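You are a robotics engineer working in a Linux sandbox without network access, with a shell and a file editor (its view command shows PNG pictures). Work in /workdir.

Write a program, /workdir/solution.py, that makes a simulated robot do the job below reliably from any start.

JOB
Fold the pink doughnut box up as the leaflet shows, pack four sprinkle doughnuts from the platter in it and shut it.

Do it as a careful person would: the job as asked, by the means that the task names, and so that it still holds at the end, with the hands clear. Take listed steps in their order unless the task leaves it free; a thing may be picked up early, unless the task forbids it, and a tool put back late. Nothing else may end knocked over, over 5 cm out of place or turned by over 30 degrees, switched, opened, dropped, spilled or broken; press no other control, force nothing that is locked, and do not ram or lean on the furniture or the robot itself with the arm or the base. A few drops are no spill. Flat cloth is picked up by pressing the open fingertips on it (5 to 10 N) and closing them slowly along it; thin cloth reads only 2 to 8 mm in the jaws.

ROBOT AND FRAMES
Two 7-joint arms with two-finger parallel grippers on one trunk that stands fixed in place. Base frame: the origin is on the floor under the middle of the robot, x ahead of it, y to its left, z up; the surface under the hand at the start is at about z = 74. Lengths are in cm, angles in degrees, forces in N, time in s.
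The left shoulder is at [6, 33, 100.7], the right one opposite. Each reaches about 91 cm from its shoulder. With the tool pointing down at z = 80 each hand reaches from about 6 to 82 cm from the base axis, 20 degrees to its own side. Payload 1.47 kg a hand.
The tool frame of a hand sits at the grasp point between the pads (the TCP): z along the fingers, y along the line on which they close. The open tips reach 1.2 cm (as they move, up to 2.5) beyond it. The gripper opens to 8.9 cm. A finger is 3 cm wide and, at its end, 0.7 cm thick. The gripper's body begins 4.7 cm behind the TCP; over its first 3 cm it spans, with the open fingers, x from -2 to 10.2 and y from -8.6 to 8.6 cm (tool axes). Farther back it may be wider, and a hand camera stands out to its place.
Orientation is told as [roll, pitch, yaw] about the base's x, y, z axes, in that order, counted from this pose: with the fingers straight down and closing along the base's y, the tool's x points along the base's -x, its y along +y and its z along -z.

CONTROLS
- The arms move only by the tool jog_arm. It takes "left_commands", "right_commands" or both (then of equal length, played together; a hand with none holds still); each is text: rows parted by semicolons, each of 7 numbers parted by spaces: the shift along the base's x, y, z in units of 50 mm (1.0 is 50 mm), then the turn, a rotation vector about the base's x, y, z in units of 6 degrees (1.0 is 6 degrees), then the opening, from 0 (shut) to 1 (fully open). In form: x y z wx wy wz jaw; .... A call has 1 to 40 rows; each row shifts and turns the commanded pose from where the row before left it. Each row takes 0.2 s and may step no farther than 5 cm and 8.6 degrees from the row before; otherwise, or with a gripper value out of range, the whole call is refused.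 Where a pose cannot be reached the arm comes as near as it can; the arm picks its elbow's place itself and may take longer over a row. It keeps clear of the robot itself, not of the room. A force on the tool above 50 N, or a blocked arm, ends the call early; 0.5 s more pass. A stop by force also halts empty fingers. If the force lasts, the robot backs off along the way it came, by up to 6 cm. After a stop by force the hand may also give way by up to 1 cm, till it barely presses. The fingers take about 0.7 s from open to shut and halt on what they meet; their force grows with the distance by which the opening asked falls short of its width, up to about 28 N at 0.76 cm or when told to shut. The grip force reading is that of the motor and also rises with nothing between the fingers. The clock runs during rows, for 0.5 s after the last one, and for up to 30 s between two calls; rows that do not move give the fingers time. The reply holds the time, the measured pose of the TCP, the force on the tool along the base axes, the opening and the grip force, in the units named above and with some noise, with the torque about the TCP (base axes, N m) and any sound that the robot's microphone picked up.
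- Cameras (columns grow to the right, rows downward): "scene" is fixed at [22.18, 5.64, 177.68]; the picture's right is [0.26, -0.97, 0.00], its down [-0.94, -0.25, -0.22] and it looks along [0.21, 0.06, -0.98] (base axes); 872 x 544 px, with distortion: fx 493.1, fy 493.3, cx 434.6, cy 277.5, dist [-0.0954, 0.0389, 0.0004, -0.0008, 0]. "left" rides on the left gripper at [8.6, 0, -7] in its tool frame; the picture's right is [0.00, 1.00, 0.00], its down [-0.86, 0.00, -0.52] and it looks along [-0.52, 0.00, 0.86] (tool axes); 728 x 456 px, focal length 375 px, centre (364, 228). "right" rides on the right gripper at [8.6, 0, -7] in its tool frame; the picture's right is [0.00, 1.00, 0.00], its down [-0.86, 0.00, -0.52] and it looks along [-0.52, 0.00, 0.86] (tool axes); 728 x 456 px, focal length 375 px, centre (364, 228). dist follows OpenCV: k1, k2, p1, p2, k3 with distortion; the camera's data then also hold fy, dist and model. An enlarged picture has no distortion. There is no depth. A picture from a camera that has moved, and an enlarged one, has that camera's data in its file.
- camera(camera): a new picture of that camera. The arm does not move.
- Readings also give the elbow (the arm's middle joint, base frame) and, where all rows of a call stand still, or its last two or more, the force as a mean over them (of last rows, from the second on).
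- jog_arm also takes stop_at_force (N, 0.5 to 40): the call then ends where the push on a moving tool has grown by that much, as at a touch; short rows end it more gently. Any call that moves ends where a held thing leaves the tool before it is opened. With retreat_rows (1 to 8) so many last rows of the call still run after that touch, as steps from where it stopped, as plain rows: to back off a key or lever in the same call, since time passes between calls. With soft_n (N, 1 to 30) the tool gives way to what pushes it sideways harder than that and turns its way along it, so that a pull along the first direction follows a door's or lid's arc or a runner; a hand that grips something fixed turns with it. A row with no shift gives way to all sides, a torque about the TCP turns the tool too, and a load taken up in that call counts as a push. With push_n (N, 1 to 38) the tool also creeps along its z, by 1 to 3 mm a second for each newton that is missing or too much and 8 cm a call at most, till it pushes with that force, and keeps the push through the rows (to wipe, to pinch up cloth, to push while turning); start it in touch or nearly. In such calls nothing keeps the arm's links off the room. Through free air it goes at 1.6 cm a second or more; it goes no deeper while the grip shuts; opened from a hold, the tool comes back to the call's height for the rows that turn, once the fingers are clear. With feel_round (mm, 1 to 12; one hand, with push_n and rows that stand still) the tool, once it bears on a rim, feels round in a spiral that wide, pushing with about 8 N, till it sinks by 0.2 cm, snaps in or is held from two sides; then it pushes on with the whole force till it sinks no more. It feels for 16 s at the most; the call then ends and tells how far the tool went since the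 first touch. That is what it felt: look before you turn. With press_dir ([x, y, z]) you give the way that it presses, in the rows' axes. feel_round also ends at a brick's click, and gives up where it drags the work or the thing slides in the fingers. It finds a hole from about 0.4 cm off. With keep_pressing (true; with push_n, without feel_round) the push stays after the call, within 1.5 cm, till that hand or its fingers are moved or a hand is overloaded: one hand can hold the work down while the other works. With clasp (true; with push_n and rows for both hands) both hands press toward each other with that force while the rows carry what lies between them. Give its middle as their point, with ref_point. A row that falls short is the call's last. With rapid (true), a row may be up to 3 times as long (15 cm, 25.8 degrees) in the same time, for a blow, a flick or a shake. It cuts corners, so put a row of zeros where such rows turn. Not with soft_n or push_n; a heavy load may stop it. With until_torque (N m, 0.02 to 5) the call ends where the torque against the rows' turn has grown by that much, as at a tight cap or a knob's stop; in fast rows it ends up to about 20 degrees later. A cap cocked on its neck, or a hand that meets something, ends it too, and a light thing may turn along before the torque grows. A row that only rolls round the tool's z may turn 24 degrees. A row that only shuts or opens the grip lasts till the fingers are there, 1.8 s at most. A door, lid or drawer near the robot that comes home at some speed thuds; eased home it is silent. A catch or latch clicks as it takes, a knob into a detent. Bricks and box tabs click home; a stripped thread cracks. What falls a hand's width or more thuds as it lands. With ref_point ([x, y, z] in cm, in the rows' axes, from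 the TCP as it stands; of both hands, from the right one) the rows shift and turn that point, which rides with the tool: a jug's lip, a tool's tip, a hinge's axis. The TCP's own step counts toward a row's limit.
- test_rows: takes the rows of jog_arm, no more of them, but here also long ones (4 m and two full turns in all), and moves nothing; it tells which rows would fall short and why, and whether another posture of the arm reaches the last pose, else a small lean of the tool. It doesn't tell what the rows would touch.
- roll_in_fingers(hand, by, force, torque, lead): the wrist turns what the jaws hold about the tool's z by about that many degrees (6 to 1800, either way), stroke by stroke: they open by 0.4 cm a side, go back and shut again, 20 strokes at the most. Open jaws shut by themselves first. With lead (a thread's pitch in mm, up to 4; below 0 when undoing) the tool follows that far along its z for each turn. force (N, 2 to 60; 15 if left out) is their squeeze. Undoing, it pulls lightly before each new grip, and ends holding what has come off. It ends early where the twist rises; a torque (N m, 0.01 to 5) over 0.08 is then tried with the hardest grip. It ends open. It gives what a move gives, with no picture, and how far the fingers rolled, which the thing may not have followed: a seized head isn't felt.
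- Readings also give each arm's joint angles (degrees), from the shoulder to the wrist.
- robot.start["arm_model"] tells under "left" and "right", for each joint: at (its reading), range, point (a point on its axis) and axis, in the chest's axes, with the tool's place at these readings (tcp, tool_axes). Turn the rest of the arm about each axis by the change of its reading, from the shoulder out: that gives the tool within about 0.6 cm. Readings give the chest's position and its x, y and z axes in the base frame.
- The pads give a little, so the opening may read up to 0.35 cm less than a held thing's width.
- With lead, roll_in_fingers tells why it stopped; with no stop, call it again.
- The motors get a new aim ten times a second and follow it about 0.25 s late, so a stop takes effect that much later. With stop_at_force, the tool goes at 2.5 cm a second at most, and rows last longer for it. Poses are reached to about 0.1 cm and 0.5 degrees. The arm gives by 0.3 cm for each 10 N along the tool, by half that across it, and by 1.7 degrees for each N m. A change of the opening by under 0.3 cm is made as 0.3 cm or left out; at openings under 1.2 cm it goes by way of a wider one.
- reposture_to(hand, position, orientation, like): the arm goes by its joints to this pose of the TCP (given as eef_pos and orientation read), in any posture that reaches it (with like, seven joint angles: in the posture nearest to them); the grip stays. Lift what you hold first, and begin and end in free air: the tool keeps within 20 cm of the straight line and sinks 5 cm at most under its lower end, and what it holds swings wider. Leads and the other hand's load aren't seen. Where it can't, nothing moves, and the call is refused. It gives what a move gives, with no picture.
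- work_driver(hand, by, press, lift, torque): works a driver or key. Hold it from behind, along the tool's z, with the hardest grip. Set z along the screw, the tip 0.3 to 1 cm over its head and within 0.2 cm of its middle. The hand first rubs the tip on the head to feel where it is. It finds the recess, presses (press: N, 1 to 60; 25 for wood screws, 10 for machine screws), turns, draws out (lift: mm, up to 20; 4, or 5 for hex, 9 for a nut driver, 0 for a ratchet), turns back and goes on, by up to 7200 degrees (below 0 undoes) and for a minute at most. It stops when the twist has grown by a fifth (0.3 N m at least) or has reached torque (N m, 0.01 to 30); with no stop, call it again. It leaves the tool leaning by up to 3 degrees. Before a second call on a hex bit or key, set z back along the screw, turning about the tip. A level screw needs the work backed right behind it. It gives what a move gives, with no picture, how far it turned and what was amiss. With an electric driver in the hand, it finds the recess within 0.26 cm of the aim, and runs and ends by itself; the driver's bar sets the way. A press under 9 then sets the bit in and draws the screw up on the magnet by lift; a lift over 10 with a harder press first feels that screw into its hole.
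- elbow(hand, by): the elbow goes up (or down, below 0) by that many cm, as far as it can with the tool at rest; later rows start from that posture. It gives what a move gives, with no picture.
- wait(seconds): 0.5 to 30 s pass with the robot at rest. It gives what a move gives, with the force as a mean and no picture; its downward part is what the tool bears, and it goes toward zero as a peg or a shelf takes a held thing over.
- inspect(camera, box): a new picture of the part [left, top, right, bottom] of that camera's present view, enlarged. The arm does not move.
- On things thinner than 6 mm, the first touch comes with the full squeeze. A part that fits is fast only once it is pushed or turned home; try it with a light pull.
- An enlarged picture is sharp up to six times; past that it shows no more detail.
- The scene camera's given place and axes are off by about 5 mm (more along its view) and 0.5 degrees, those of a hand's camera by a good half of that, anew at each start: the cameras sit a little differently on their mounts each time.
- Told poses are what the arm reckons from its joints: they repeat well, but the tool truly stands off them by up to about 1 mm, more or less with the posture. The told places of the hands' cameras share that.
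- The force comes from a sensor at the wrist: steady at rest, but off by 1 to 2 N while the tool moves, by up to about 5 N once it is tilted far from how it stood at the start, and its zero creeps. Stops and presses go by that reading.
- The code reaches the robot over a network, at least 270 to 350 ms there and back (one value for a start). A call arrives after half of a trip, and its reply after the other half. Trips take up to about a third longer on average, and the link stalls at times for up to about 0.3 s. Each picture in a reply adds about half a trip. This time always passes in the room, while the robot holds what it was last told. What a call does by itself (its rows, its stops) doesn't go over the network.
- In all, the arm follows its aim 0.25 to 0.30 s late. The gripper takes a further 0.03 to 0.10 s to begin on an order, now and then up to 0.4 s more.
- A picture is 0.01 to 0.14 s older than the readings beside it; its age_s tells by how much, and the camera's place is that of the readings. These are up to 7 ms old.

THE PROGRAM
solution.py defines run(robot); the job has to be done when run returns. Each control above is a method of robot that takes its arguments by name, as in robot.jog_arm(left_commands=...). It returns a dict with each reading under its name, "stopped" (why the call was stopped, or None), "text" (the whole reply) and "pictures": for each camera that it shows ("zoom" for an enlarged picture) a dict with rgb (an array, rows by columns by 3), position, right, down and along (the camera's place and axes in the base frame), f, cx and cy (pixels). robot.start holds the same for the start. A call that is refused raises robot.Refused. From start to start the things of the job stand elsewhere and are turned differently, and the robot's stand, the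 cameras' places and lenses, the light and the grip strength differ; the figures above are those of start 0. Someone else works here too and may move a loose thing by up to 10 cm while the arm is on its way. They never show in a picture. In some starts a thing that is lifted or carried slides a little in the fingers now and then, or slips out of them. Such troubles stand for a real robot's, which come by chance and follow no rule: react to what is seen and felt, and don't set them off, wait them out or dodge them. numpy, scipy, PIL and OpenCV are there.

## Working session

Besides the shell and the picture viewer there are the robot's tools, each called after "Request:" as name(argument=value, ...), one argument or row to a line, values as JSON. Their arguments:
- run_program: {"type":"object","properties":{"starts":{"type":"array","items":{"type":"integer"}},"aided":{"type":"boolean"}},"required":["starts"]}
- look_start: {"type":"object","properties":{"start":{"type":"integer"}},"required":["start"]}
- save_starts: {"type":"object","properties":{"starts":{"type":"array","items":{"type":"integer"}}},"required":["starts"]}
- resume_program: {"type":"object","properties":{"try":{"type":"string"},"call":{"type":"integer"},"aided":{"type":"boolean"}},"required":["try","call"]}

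Start 0 reads:
clock: 0.0
left_eef_pos: [43.84, 14.87, 103.78]
left_orientation: [0.0, 0.0, 0.0]
left_contact_force: [0.0, 0.0, 0.0]
left_wrist_torque: [0.0, 0.0, 0.0]
left_gripper_width: 8.88
left_finger_force: 0.1
left_joint angles: [40.2, -11.9, -13.2, 117.6, -2.8, 74.0, -152.0]
left_elbow: [6.01, 34.6, 130.39]
right_eef_pos: [42.87, -17.42, 106.33]
right_orientation: [0.0, -0.1, 0.0]
right_contact_force: [0.0, 0.0, 0.0]
right_wrist_torque: [0.0, 0.0, 0.0]
right_gripper_width: 8.88
right_finger_force: 0.1
right_joint angles: [83.8, -26.1, -49.0, 116.2, -19.7, 82.0, -139.3]
right_elbow: [8.89, -43.21, 128.51]
chest position: [-0.0, 0.0, 100.71]
chest axes: [[1.0, 0.0004, 0.0], [-0.0004, 1.0, 0.0], [0.0, 0.0, 1.0]]
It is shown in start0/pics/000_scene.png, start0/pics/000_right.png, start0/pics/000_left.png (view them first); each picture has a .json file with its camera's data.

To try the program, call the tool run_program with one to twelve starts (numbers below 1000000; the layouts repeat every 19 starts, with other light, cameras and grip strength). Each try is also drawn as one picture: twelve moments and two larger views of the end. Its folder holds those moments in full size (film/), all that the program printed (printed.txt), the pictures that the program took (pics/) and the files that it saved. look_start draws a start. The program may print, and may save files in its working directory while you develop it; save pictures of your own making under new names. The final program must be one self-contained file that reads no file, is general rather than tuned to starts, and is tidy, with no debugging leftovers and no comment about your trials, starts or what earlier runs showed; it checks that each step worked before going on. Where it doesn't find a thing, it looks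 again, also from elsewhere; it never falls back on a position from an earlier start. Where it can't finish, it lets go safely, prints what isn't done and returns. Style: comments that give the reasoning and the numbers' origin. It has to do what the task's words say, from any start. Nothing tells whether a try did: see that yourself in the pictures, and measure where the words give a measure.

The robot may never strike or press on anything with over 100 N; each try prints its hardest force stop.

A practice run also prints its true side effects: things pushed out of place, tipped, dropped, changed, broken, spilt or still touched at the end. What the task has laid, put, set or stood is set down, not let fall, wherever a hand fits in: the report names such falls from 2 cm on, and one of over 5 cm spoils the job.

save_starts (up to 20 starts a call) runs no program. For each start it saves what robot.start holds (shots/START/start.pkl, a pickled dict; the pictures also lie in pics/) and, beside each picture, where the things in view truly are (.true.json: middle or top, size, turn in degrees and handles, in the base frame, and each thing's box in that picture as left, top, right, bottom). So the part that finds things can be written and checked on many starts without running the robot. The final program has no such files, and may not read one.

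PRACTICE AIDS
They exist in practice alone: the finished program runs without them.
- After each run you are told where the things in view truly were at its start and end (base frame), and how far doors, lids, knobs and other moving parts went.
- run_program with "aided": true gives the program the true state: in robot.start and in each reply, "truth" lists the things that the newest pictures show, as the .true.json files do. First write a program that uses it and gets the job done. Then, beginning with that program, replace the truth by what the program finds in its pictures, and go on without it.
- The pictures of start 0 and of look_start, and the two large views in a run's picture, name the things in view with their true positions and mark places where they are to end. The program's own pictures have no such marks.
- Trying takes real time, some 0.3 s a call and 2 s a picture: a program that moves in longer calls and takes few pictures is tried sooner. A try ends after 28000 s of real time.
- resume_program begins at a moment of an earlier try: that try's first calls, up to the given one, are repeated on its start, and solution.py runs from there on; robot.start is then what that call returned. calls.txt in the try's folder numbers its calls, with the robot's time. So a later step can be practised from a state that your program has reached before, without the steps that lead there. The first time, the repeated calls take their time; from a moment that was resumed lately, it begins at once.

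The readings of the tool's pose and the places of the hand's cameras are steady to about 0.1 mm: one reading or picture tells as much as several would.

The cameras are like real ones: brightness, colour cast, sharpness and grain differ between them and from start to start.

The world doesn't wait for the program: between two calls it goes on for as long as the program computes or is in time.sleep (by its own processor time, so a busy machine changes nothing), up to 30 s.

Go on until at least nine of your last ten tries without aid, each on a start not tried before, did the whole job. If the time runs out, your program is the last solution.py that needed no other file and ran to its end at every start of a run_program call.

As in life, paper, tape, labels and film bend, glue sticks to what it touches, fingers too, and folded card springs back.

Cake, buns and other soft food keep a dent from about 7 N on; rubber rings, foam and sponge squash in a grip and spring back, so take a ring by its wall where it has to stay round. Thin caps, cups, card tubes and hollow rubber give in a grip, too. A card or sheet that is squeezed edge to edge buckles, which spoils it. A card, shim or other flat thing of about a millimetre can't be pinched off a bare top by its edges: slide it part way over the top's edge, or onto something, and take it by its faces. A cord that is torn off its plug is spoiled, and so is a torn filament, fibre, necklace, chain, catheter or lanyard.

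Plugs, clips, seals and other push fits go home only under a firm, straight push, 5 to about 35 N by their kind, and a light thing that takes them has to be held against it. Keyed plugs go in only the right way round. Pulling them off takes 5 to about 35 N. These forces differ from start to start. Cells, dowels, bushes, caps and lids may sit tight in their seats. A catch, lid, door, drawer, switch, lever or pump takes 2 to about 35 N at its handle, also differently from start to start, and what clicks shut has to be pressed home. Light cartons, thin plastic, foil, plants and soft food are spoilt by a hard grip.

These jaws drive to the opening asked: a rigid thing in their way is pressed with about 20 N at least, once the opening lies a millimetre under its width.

```bash
cd /workdir; ls -laR . | head -50; for f in start0/pics/*.json; do echo $f; cat $f; echo; done; nproc; free -g; python3 -V
```

```text
.:
total 16
drwxr-xr-x  4 agent agent 4096 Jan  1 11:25 .
drwxr-xr-x 22 root  root  4096 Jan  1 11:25 ..
drwxr-xr-x  2 agent agent 4096 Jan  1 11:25 pics
drwxr-xr-x  3 agent agent 4096 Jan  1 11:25 start0

./pics:
total 8
drwxr-xr-x 2 agent agent 4096 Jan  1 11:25 .
drwxr-xr-x 4 agent agent 4096 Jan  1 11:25 ..

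./start0:
total 12
drwxr-xr-x 3 agent agent 4096 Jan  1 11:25 .
drwxr-xr-x 4 agent agent 4096 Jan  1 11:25 ..
drwxr-xr-x 2 agent agent 4096 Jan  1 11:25 pics

./start0/pics:
total 1576
drwxr-xr-x 2 agent agent   4096 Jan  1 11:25 .
drwxr-xr-x 3 agent agent   4096 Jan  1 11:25 ..
-rw-r--r-- 1 agent agent    194 Jan  1  1970 000_left.json
-rw-r--r-- 1 agent agent 440101 Jan  1  1970 000_left.png
-rw-r--r-- 1 agent agent    195 Jan  1  1970 000_right.json
-rw-r--r-- 1 agent agent 497571 Jan  1  1970 000_right.png
-rw-r--r-- 1 agent agent    274 Jan  1  1970 000_scene.json
-rw-r--r-- 1 agent agent 647631 Jan  1  1970 000_scene.png
start0/pics/000_left.json
{"position": [35.26, 14.92, 110.7], "right": [0.0014, 1.0, -0.0019], "down": [0.8567, -0.0002, 0.5157], "along": [0.5157, -0.0023, -0.8567], "f": 374.6, "cx": 364.0, "cy": 228.0, "age_s": 0.041}
start0/pics/000_right.json
{"position": [34.33, -17.39, 113.36], "right": [0.0015, 1.0, -0.0013], "down": [0.8564, -0.0007, 0.5163], "along": [0.5163, -0.002, -0.8564], "f": 374.6, "cx": 364.0, "cy": 228.0, "age_s": 0.022}
start0/pics/000_scene.json
{"position": [22.18, 5.64, 177.68], "right": [0.2592, -0.9658, 0.0], "down": [-0.9418, -0.2528, -0.2217], "along": [0.2141, 0.0575, -0.9751], "f": 493.1, "cx": 434.6, "cy": 277.5, "fy": 493.3, "dist": [-0.0954, 0.0389, 0.0004, -0.0008, 0], "model": "radial", "age_s": 0.041}
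2
               total        used        free      shared  buff/cache   available
Mem:               3           0           3           0           0           3
Swap:              0           0           0
Python 3.13.15
```

View /workdir/start0/pics/000_scene.png

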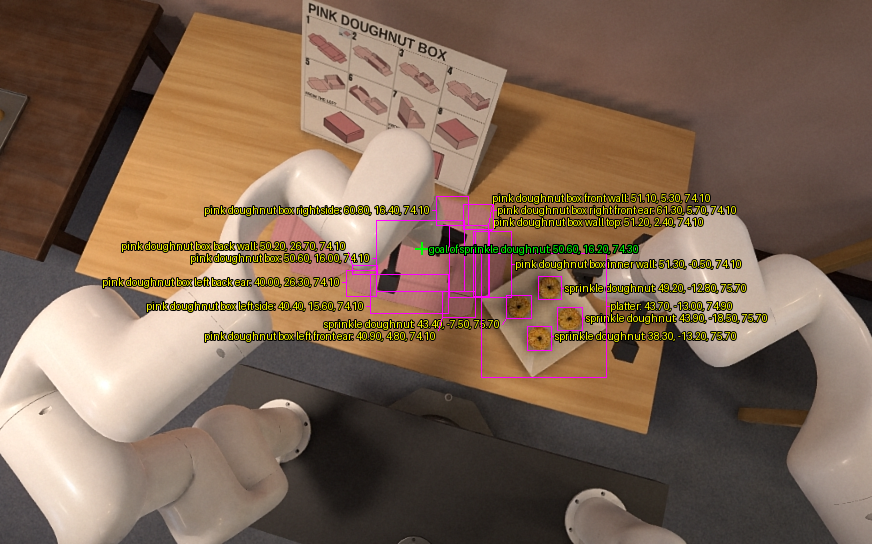

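View /workdir/start0/pics/000_left.png

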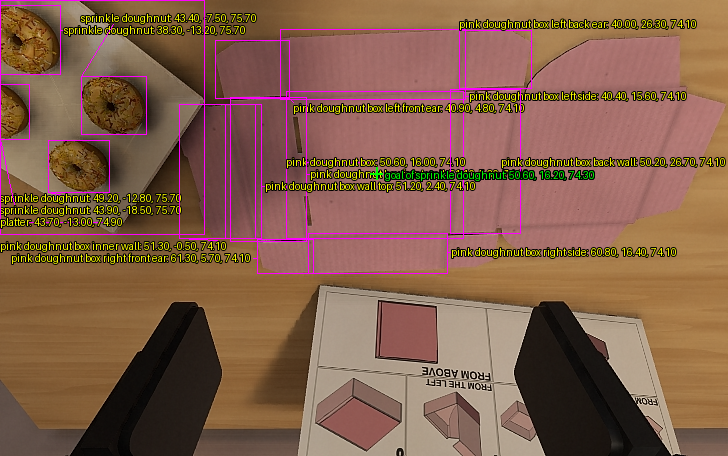

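View /workdir/start0/pics/000_right.png

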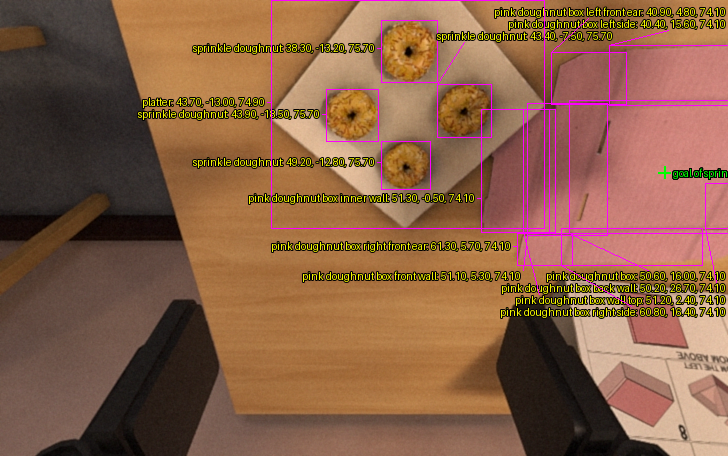

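Request:
save_starts(
  starts=[0,1,2,3,4,5,6,7,8,9,10,11,12,13,14,15,16,17,18],
)

```text
shots/0: start.pkl, pics/000_scene.true.json, pics/000_right.true.json, pics/000_left.true.json
shots/1: start.pkl, pics/000_scene.true.json, pics/000_right.true.json, pics/000_left.true.json
shots/2: start.pkl, pics/000_scene.true.json, pics/000_right.true.json, pics/000_left.true.json
shots/3: start.pkl, pics/000_scene.true.json, pics/000_right.true.json, pics/000_left.true.json
shots/4: start.pkl, pics/000_scene.true.json, pics/000_right.true.json, pics/000_left.true.json
shots/5: start.pkl, pics/000_scene.true.json, pics/000_right.true.json, pics/000_left.true.json
shots/6: start.pkl, pics/000_scene.true.json, pics/000_right.true.json, pics/000_left.true.json
shots/7: start.pkl, pics/000_scene.true.json, pics/000_right.true.json, pics/000_left.true.json
shots/8: start.pkl, pics/000_scene.true.json, pics/000_right.true.json, pics/000_left.true.json
shots/9: start.pkl, pics/000_scene.true.json, pics/000_right.true.json, pics/000_left.true.json
shots/10: start.pkl, pics/000_scene.true.json, pics/000_right.true.json, pics/000_left.true.json
shots/11: start.pkl, pics/000_scene.true.json, pics/000_right.true.json, pics/000_left.true.json
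shots/12: start.pkl, pics/000_scene.true.json, pics/000_right.true.json, pics/000_left.true.json
shots/13: start.pkl, pics/000_scene.true.json, pics/000_right.true.json, pics/000_left.true.json
shots/14: start.pkl, pics/000_scene.true.json, pics/000_right.true.json, pics/000_left.true.json
shots/15: start.pkl, pics/000_scene.true.json, pics/000_right.true.json, pics/000_left.true.json
shots/16: start.pkl, pics/000_scene.true.json, pics/000_right.true.json, pics/000_left.true.json
shots/17: start.pkl, pics/000_scene.true.json, pics/000_right.true.json, pics/000_left.true.json
shots/18: start.pkl, pics/000_scene.true.json, pics/000_right.true.json, pics/000_left.true.json
```

```bash
cd /workdir; ls -R shots/0; for f in shots/0/pics/*.true.json; do echo $f; cat $f; echo; done; python3 -c "
import pickle
d=pickle.load(open('shots/0/start.pkl','rb'))
for k,v in d.items():
    if k=='pictures':
        for c,p in v.items(): print(c,{a:(b if a!='rgb' else b.shape) for a,b in p.items()})
    else: print(k,v)
"; pip list 2>/dev/null
```

```text
shots/0:
pics
start.pkl

shots/0/pics:
000_left.json
000_left.png
000_left.true.json
000_right.json
000_right.png
000_right.true.json
000_scene.json
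000_scene.png
000_scene.true.json
shots/0/pics/000_left.true.json
{"time_s": 0.0, "things": [{"name": "pink doughnut box", "centre": [50.6, 16.0, 74.1], "size": [15.3, 16.3, 0.3], "yaw": 2.0, "tilt": 0, "foot_top_z": [74.0, 74.3], "box": [286, 91, 463, 238]}, {"name": "sprinkle doughnut", "centre": [38.3, -13.2, 75.7], "size": [4.8, 4.8, 2.3], "yaw": -12.0, "tilt": 0, "foot_top_z": [74.6, 76.9], "box": [0, 5, 60, 74]}, {"name": "pink doughnut box inside", "top": [50.6, 16.2, 74.3], "size": [12.6, 12.6], "yaw": 2.0}, {"name": "sprinkle doughnut", "centre": [49.2, -12.8, 75.7], "size": [4.8, 4.8, 2.3], "yaw": 138.0, "tilt": 0, "foot_top_z": [74.6, 76.9], "box": [48, 140, 109, 192]}, {"name": "sprinkle doughnut", "centre": [43.4, -7.5, 75.7], "size": [4.7, 4.9, 2.2], "yaw": -152.0, "tilt": 0, "foot_top_z": [74.6, 76.8], "box": [81, 76, 146, 134]}, {"name": "sprinkle doughnut", "centre": [43.9, -18.5, 75.7], "size": [4.9, 4.7, 2.3], "yaw": -82.0, "tilt": 0, "foot_top_z": [74.6, 76.9], "box": [0, 84, 29, 139]}, {"name": "pink doughnut box left side", "centre": [40.4, 15.6, 74.1], "moves": "turns", "axis": [-0.04, 1.0, 0.0], "pivot": [43.0, 15.7, 74.1], "now": -0.0, "shut_open": [90.0, 0.0], "box": [280, 29, 465, 99]}, {"name": "pink doughnut box left front ear", "centre": [40.9, 4.8, 74.1], "handles": [[42.0, 2.6, 74.1]], "moves": "turns", "axis": [-1.0, -0.04, 0.0], "pivot": [40.7, 7.8, 74.1], "now": -0.0, "shut_open": [90.0, 0.0], "box": [215, 40, 289, 98]}, {"name": "pink doughnut box left back ear", "centre": [40.0, 26.3, 74.1], "handles": [[40.9, 28.5, 74.1]], "moves": "turns", "axis": [1.0, 0.04, 0.0], "pivot": [40.1, 23.4, 74.1], "now": 0.0, "shut_open": [90.0, 0.0], "box": [459, 30, 531, 88]}, {"name": "pink doughnut box front wall", "centre": [51.1, 5.3, 74.1], "moves":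 "turns", "axis": [-1.0, -0.04, 0.0], "pivot": [51.0, 7.8, 74.1], "now": -0.0, "shut_open": [90.0, 0.0], "box": [230, 97, 306, 241]}, {"name": "platter", "centre": [43.7, -13.0, 74.9], "size": [19.2, 19.2, 1.8], "yaw": 138.0, "tilt": 0, "foot_top_z": [74.0, 75.8], "box": [0, 0, 204, 234]}, {"name": "pink doughnut box back wall", "centre": [50.2, 26.7, 74.1], "moves": "turns", "axis": [1.0, 0.04, 0.0], "pivot": [50.3, 24.1, 74.1], "now": -0.0, "shut_open": [90.0, 0.0], "box": [450, 89, 520, 233]}, {"name": "pink doughnut box wall top", "centre": [51.2, 2.4, 74.1], "moves": "turns", "axis": [-1.0, -0.04, 0.0], "pivot": [51.2, 2.7, 74.1], "now": -0.0, "shut_open": [90.0, 0.0], "box": [225, 104, 261, 238]}, {"name": "pink doughnut box inner wall", "centre": [51.3, -0.5, 74.1], "handles": [[51.4, -2.2, 74.1]], "moves": "turns", "axis": [-1.0, -0.04, 0.0], "pivot": [51.2, 2.1, 74.1], "now": 0.0, "shut_open": [90.0, 0.0], "box": [179, 104, 255, 238]}, {"name": "pink doughnut box right side", "centre": [60.8, 16.4, 74.1], "moves": "turns", "axis": [0.04, -1.0, 0.0], "pivot": [58.3, 16.3, 74.1], "now": -0.0, "shut_open": [90.0, 0.0], "box": [308, 233, 447, 273]}, {"name": "pink doughnut box right front ear", "centre": [61.3, 5.7, 74.1], "handles": [[60.9, 3.4, 74.1]], "moves": "turns", "axis": [-1.0, -0.04, 0.0], "pivot": [61.2, 8.6, 74.1], "now": -0.0, "shut_open": [90.0, 0.0], "box": [257, 239, 313, 273]}]}
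shots/0/pics/000_right.true.json
{"time_s": 0.0, "things": [{"name": "pink doughnut box", "centre": [50.6, 16.0, 74.1], "size": [15.3, 16.3, 0.3], "yaw": 2.0, "tilt": 0, "foot_top_z": [74.0, 74.3], "box": [569, 100, 728, 233]}, {"name": "sprinkle doughnut", "centre": [38.3, -13.2, 75.7], "size": [4.8, 4.8, 2.3], "yaw": -12.0, "tilt": 0, "foot_top_z": [74.6, 76.9], "box": [381, 20, 437, 82]}, {"name": "pink doughnut box inside", "top": [50.6, 16.2, 74.3], "size": [12.6, 12.6], "yaw": 2.0}, {"name": "sprinkle doughnut", "centre": [49.2, -12.8, 75.7], "size": [4.8, 4.8, 2.3], "yaw": 138.0, "tilt": 0, "foot_top_z": [74.6, 76.9], "box": [381, 141, 430, 189]}, {"name": "sprinkle doughnut", "centre": [43.4, -7.5, 75.7], "size": [4.7, 4.9, 2.2], "yaw": -152.0, "tilt": 0, "foot_top_z": [74.6, 76.8], "box": [437, 84, 491, 137]}, {"name": "sprinkle doughnut", "centre": [43.9, -18.5, 75.7], "size": [4.9, 4.7, 2.3], "yaw": -82.0, "tilt": 0, "foot_top_z": [74.6, 76.9], "box": [326, 89, 378, 141]}, {"name": "pink doughnut box left side", "centre": [40.4, 15.6, 74.1], "moves": "turns", "axis": [-0.04, 1.0, 0.0], "pivot": [43.0, 15.7, 74.1], "now": -0.0, "shut_open": [90.0, 0.0], "box": [609, 45, 728, 105]}, {"name": "pink doughnut box left front ear", "centre": [40.9, 4.8, 74.1], "handles": [[42.0, 2.6, 74.1]], "moves": "turns", "axis": [-1.0, -0.04, 0.0], "pivot": [40.7, 7.8, 74.1], "now": -0.0, "shut_open": [90.0, 0.0], "box": [551, 52, 626, 104]}, {"name": "pink doughnut box left back ear", "centre": [40.0, 26.3, 74.1], "handles": [[40.9, 28.5, 74.1]], "moves": "turns", "axis": [1.0, 0.04, 0.0], "pivot": [40.1, 23.4, 74.1], "now": 0.0, "shut_open": [90.0, 0.0]}, {"name": "pink doughnut box front wall", "centre": [51.1, 5.3, 74.1], "moves": "turns", "axis": [-1.0, -0.04, 0.0], "pivot":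 [51.0, 7.8, 74.1], "now": -0.0, "shut_open": [90.0, 0.0], "box": [527, 103, 607, 235]}, {"name": "platter", "centre": [43.7, -13.0, 74.9], "size": [19.2, 19.2, 1.8], "yaw": 138.0, "tilt": 0, "foot_top_z": [74.0, 75.8], "box": [271, 0, 544, 228]}, {"name": "pink doughnut box back wall", "centre": [50.2, 26.7, 74.1], "moves": "turns", "axis": [1.0, 0.04, 0.0], "pivot": [50.3, 24.1, 74.1], "now": -0.0, "shut_open": [90.0, 0.0], "box": [705, 183, 728, 228]}, {"name": "pink doughnut box wall top", "centre": [51.2, 2.4, 74.1], "moves": "turns", "axis": [-1.0, -0.04, 0.0], "pivot": [51.2, 2.7, 74.1], "now": -0.0, "shut_open": [90.0, 0.0], "box": [523, 109, 555, 232]}, {"name": "pink doughnut box inner wall", "centre": [51.3, -0.5, 74.1], "handles": [[51.4, -2.2, 74.1]], "moves": "turns", "axis": [-1.0, -0.04, 0.0], "pivot": [51.2, 2.1, 74.1], "now": 0.0, "shut_open": [90.0, 0.0], "box": [481, 109, 549, 232]}, {"name": "pink doughnut box right side", "centre": [60.8, 16.4, 74.1], "moves": "turns", "axis": [0.04, -1.0, 0.0], "pivot": [58.3, 16.3, 74.1], "now": -0.0, "shut_open": [90.0, 0.0], "box": [561, 228, 702, 265]}, {"name": "pink doughnut box right front ear", "centre": [61.3, 5.7, 74.1], "handles": [[60.9, 3.4, 74.1]], "moves": "turns", "axis": [-1.0, -0.04, 0.0], "pivot": [61.2, 8.6, 74.1], "now": -0.0, "shut_open": [90.0, 0.0], "box": [517, 233, 572, 265]}]}
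shots/0/pics/000_scene.true.json
{"time_s": 0.0, "things": [{"name": "pink doughnut box", "centre": [50.6, 16.0, 74.1], "size": [15.3, 16.3, 0.3], "yaw": 2.0, "tilt": 0, "foot_top_z": [74.0, 74.3], "box": [376, 220, 464, 291]}, {"name": "sprinkle doughnut", "centre": [38.3, -13.2, 75.7], "size": [4.8, 4.8, 2.3], "yaw": -12.0, "tilt": 0, "foot_top_z": [74.6, 76.9], "box": [527, 326, 551, 350]}, {"name": "pink doughnut box inside", "top": [50.6, 16.2, 74.3], "size": [12.6, 12.6], "yaw": 2.0}, {"name": "sprinkle doughnut", "centre": [49.2, -12.8, 75.7], "size": [4.8, 4.8, 2.3], "yaw": 138.0, "tilt": 0, "foot_top_z": [74.6, 76.9], "box": [538, 276, 561, 299]}, {"name": "sprinkle doughnut", "centre": [43.4, -7.5, 75.7], "size": [4.7, 4.9, 2.2], "yaw": -152.0, "tilt": 0, "foot_top_z": [74.6, 76.8], "box": [506, 295, 531, 318]}, {"name": "sprinkle doughnut", "centre": [43.9, -18.5, 75.7], "size": [4.9, 4.7, 2.3], "yaw": -82.0, "tilt": 0, "foot_top_z": [74.6, 76.9], "box": [557, 307, 582, 330]}, {"name": "pink doughnut box left side", "centre": [40.4, 15.6, 74.1], "moves": "turns", "axis": [-0.04, 1.0, 0.0], "pivot": [43.0, 15.7, 74.1], "now": -0.0, "shut_open": [90.0, 0.0], "box": [370, 274, 448, 313]}, {"name": "pink doughnut box left front ear", "centre": [40.9, 4.8, 74.1], "handles": [[42.0, 2.6, 74.1]], "moves": "turns", "axis": [-1.0, -0.04, 0.0], "pivot": [40.7, 7.8, 74.1], "now": -0.0, "shut_open": [90.0, 0.0], "box": [442, 291, 475, 317]}, {"name": "pink doughnut box left back ear", "centre": [40.0, 26.3, 74.1], "handles": [[40.9, 28.5, 74.1]], "moves": "turns", "axis": [1.0, 0.04, 0.0], "pivot": [40.1, 23.4, 74.1], "now": 0.0, "shut_open": [90.0, 0.0], "box": [346, 270, 376, 296]}, {"name": "pink doughnut box front wall", "centre": [51.1, 5.3, 74.1], "moves": "turns",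 "axis": [-1.0, -0.04, 0.0], "pivot": [51.0, 7.8, 74.1], "now": -0.0, "shut_open": [90.0, 0.0], "box": [449, 225, 488, 297]}, {"name": "platter", "centre": [43.7, -13.0, 74.9], "size": [19.2, 19.2, 1.8], "yaw": 138.0, "tilt": 0, "foot_top_z": [74.0, 75.8], "box": [481, 253, 606, 377]}, {"name": "pink doughnut box back wall", "centre": [50.2, 26.7, 74.1], "moves": "turns", "axis": [1.0, 0.04, 0.0], "pivot": [50.3, 24.1, 74.1], "now": -0.0, "shut_open": [90.0, 0.0], "box": [352, 265, 377, 274]}, {"name": "pink doughnut box wall top", "centre": [51.2, 2.4, 74.1], "moves": "turns", "axis": [-1.0, -0.04, 0.0], "pivot": [51.2, 2.7, 74.1], "now": -0.0, "shut_open": [90.0, 0.0], "box": [473, 231, 489, 296]}, {"name": "pink doughnut box inner wall", "centre": [51.3, -0.5, 74.1], "handles": [[51.4, -2.2, 74.1]], "moves": "turns", "axis": [-1.0, -0.04, 0.0], "pivot": [51.2, 2.1, 74.1], "now": 0.0, "shut_open": [90.0, 0.0], "box": [475, 231, 511, 297]}, {"name": "pink doughnut box right side", "centre": [60.8, 16.4, 74.1], "moves": "turns", "axis": [0.04, -1.0, 0.0], "pivot": [58.3, 16.3, 74.1], "now": -0.0, "shut_open": [90.0, 0.0], "box": [436, 196, 468, 225]}, {"name": "pink doughnut box right front ear", "centre": [61.3, 5.7, 74.1], "handles": [[60.9, 3.4, 74.1]], "moves": "turns", "axis": [-1.0, -0.04, 0.0], "pivot": [61.2, 8.6, 74.1], "now": -0.0, "shut_open": [90.0, 0.0], "box": [463, 204, 493, 229]}]}
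stopped None
text clock: 0.0
left_eef_pos: [43.84, 14.87, 103.78]
left_orientation: [0.0, 0.0, 0.0]
left_contact_force: [0.0, 0.0, 0.0]
left_wrist_torque: [0.0, 0.0, 0.0]
left_gripper_width: 8.88
left_finger_force: 0.1
left_joint angles: [40.2, -11.9, -13.2, 117.6, -2.8, 74.0, -152.0]
left_elbow: [6.01, 34.6, 130.39]
right_eef_pos: [42.87, -17.42, 106.33]
right_orientation: [0.0, -0.1, 0.0]
right_contact_force: [0.0, 0.0, 0.0]
right_wrist_torque: [0.0, 0.0, 0.0]
right_gripper_width: 8.88
right_finger_force: 0.1
right_joint angles: [83.8, -26.1, -49.0, 116.2, -19.7, 82.0, -139.3]
right_elbow: [8.89, -43.21, 128.51]
chest position: [-0.0, 0.0, 100.71]
chest axes: [[1.0, 0.0004, 0.0], [-0.0004, 1.0, 0.0], [0.0, 0.0, 1.0]]
clock 0.0
left_eef_pos [43.84, 14.87, 103.78]
left_orientation [0.0, 0.0, 0.0]
left_contact_force [0.0, 0.0, 0.0]
left_wrist_torque [0.0, 0.0, 0.0]
left_gripper_width 8.88
left_finger_force 0.1
left_joint angles [40.2, -11.9, -13.2, 117.6, -2.8, 74.0, -152.0]
left_elbow [6.01, 34.6, 130.39]
right_eef_pos [42.87, -17.42, 106.33]
right_orientation [0.0, -0.1, 0.0]
right_contact_force [0.0, 0.0, 0.0]
right_wrist_torque [0.0, 0.0, 0.0]
right_gripper_width 8.88
right_finger_force 0.1
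right_joint angles [83.8, -26.1, -49.0, 116.2, -19.7, 82.0, -139.3]
right_elbow [8.89, -43.21, 128.51]
chest position [-0.0, 0.0, 100.71]
chest axes [[1.0, 0.0004, 0.0], [-0.0004, 1.0, 0.0], [0.0, 0.0, 1.0]]
scene {'position': array([ 22.18,   5.64, 177.68]), 'right': array([ 0.2592, -0.9658,  0.    ]), 'down': array([-0.9418, -0.2528, -0.2217]), 'along': array([ 0.2141,  0.0575, -0.9751]), 'f': 493.1, 'cx': 434.6, 'cy': 277.5, 'fy': 493.3, 'dist': array([-0.0954,  0.0389,  0.0004, -0.0008,  0.    ]), 'model': 'radial', 'age_s': 0.041, 'rgb': (544, 872, 3)}
right {'position': array([ 34.33, -17.39, 113.36]), 'right': array([ 0.0015,  1.    , -0.0013]), 'down': array([ 8.564e-01, -7.000e-04,  5.163e-01]), 'along': array([ 0.5163, -0.002 , -0.8564]), 'f': 374.6, 'cx': 364.0, 'cy': 228.0, 'age_s': 0.022, 'rgb': (456, 728, 3)}
left {'position': array([ 35.26,  14.92, 110.7 ]), 'right': array([ 0.0014,  1.    , -0.0019]), 'down': array([ 8.567e-01, -2.000e-04,  5.157e-01]), 'along': array([ 0.5157, -0.0023, -0.8567]), 'f': 374.6, 'cx': 364.0, 'cy': 228.0, 'age_s': 0.041, 'rgb': (456, 728, 3)}
arm_model {'left': {'at': [40.19, -11.89, -13.21, 117.59, -2.77, 73.97, -152.01], 'range': [[-175.0, 175.0], [-116.0, 118.0], [-175.0, 175.0], [-3.0, 181.0], [-175.0, 175.0], [-95.0, 178.0], [-175.0, 175.0]], 'point': [[6.0, 33.0, 0.0], [6.0, 33.0, 0.0], [1.39, 36.9, 28.67], [5.98, 34.58, 29.72], [37.11, 18.45, 27.73], [37.11, 18.45, 27.73], [43.82, 14.87, 18.04]], 'axis': [[0.0, 0.0, -1.0], [0.6453, 0.7639, 0.0], [0.1574, -0.133, -0.9785], [0.4575, 0.888, -0.0471], [-0.8486, 0.4517, 0.2754], [0.4698, 0.8828, -0.0005], [-0.0004, 0.0008, 1.0]], 'slides': [False, False, False, False, False, False, False], 'tcp': [43.82, 14.86, 3.06], 'tool_axes': [[-1.0, 0.0005, -0.0004], [0.0005, 1.0, -0.0008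], [0.0004, -0.0008, -1.0]]}, 'right': {'at': [83.82, -26.11, -49.04, 116.23, -19.66, 82.02, -139.32], 'range': [[-175.0, 175.0], [-116.0, 118.0], [-175.0, 175.0], [-3.0, 181.0], [-175.0, 175.0], [-95.0, 178.0], [-175.0, 175.0]], 'point': [[6.0, -33.0, 0.0], [6.0, -33.0, 0.0], [4.61, -45.82, 26.31], [8.89, -43.17, 27.82], [37.08, -22.39, 30.33], [37.08, -22.39, 30.33], [42.85, -17.43, 20.63]], 'axis': [[0.0, 0.0, 1.0], [-0.9942, 0.1076, 0.0], [-0.0474, -0.4375, 0.8979], [-0.5787, 0.7447, 0.3324], [0.7513, 0.6454, -0.138], [-0.6517, 0.7585, -0.0009], [0.0012, -0.0001, -1.0]], 'slides': [False, False, False, False, False, False, False], 'tcp': [42.87, -17.44, 5.65], 'tool_axes': [[-1.0, 0.0001, -0.0012], [0.0001, 1.0, -0.0001], [0.0012, -0.0001, -1.0]]}}
```

```bash
cd /workdir; mkdir -p v; python3 -c "
from PIL import Image
for n,rng in enumerate([range(0,6),range(6,12),range(12,19)]):
    W=Image.new('RGB',(872*2,544*((len(rng)+1)//2)))
    for i,s in enumerate(rng):
        W.paste(Image.open(f'shots/{s}/pics/000_scene.png'),(872*(i%2),544*(i//2)))
    W.save(f'v/sheet{n}.png')
"
```

```text
(no output)
```

View /workdir/v/sheet0.png

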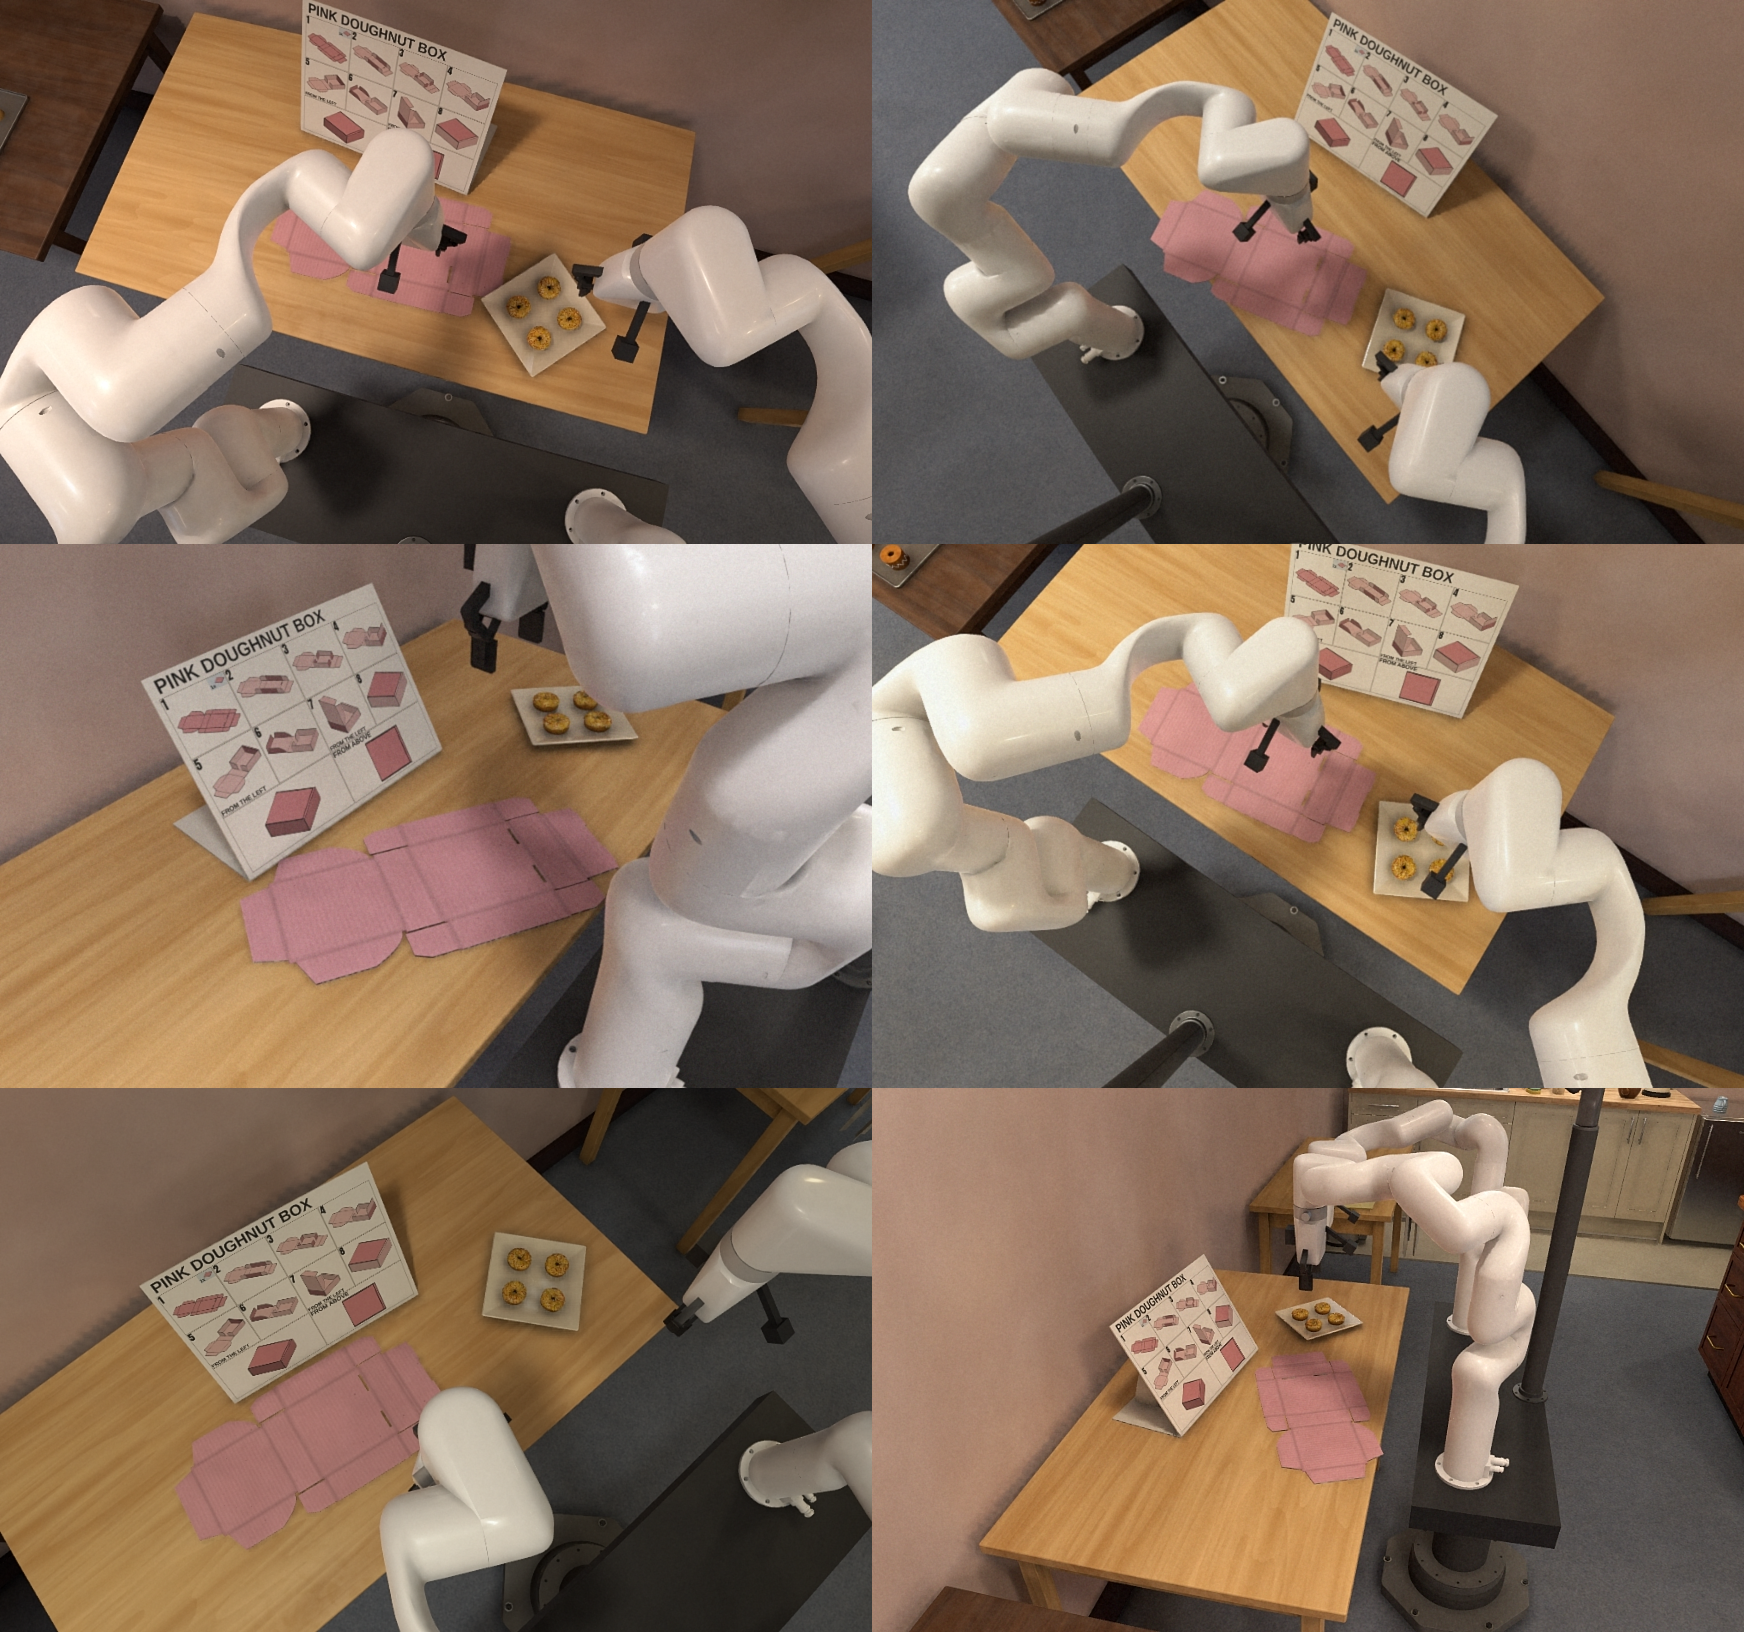

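```bash
cd /workdir; python3 -c "
import json,pickle,numpy as np
for s in range(19):
    T={}
    d=pickle.load(open(f'shots/{s}/start.pkl','rb'))
    don={}
    for c in ['scene','left','right']:
        for t in json.load(open(f'shots/{s}/pics/000_{c}.true.json'))['things']:
            T[t['name']]=t
            if 'sprinkle' in t['name']: don[tuple(t['centre'])]=t
    b=T['pink doughnut box']; p=T['platter']
    print(s,b['centre'],b['size'],b['yaw'],'| pl',p['centre'],p['size'],p['yaw'],len(don),list(don.values())[0]['size'],d['left_eef_pos'],d['right_eef_pos'], d['chest position'])
    print('    ',[k.replace('pink doughnut box','') for k in T])
"
```

```text
0 [50.6, 16.0, 74.1] [15.3, 16.3, 0.3] 2.0 | pl [43.7, -13.0, 74.9] [19.2, 19.2, 1.8] 138.0 4 [4.8, 4.8, 2.3] [43.84, 14.87, 103.78] [42.87, -17.42, 106.33] [-0.0, 0.0, 100.71]
     ['', 'sprinkle doughnut', ' inside', ' left side', ' left front ear', ' left back ear', ' front wall', 'platter', ' back wall', ' wall top', ' inner wall', ' right side', ' right front ear']Traceback (most recent call last):
  File "<string>", line 11, in <module>
    b=T['pink doughnut box']; p=T['platter']
                                ~^^^^^^^^^^^
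KeyError: 'platter'
```

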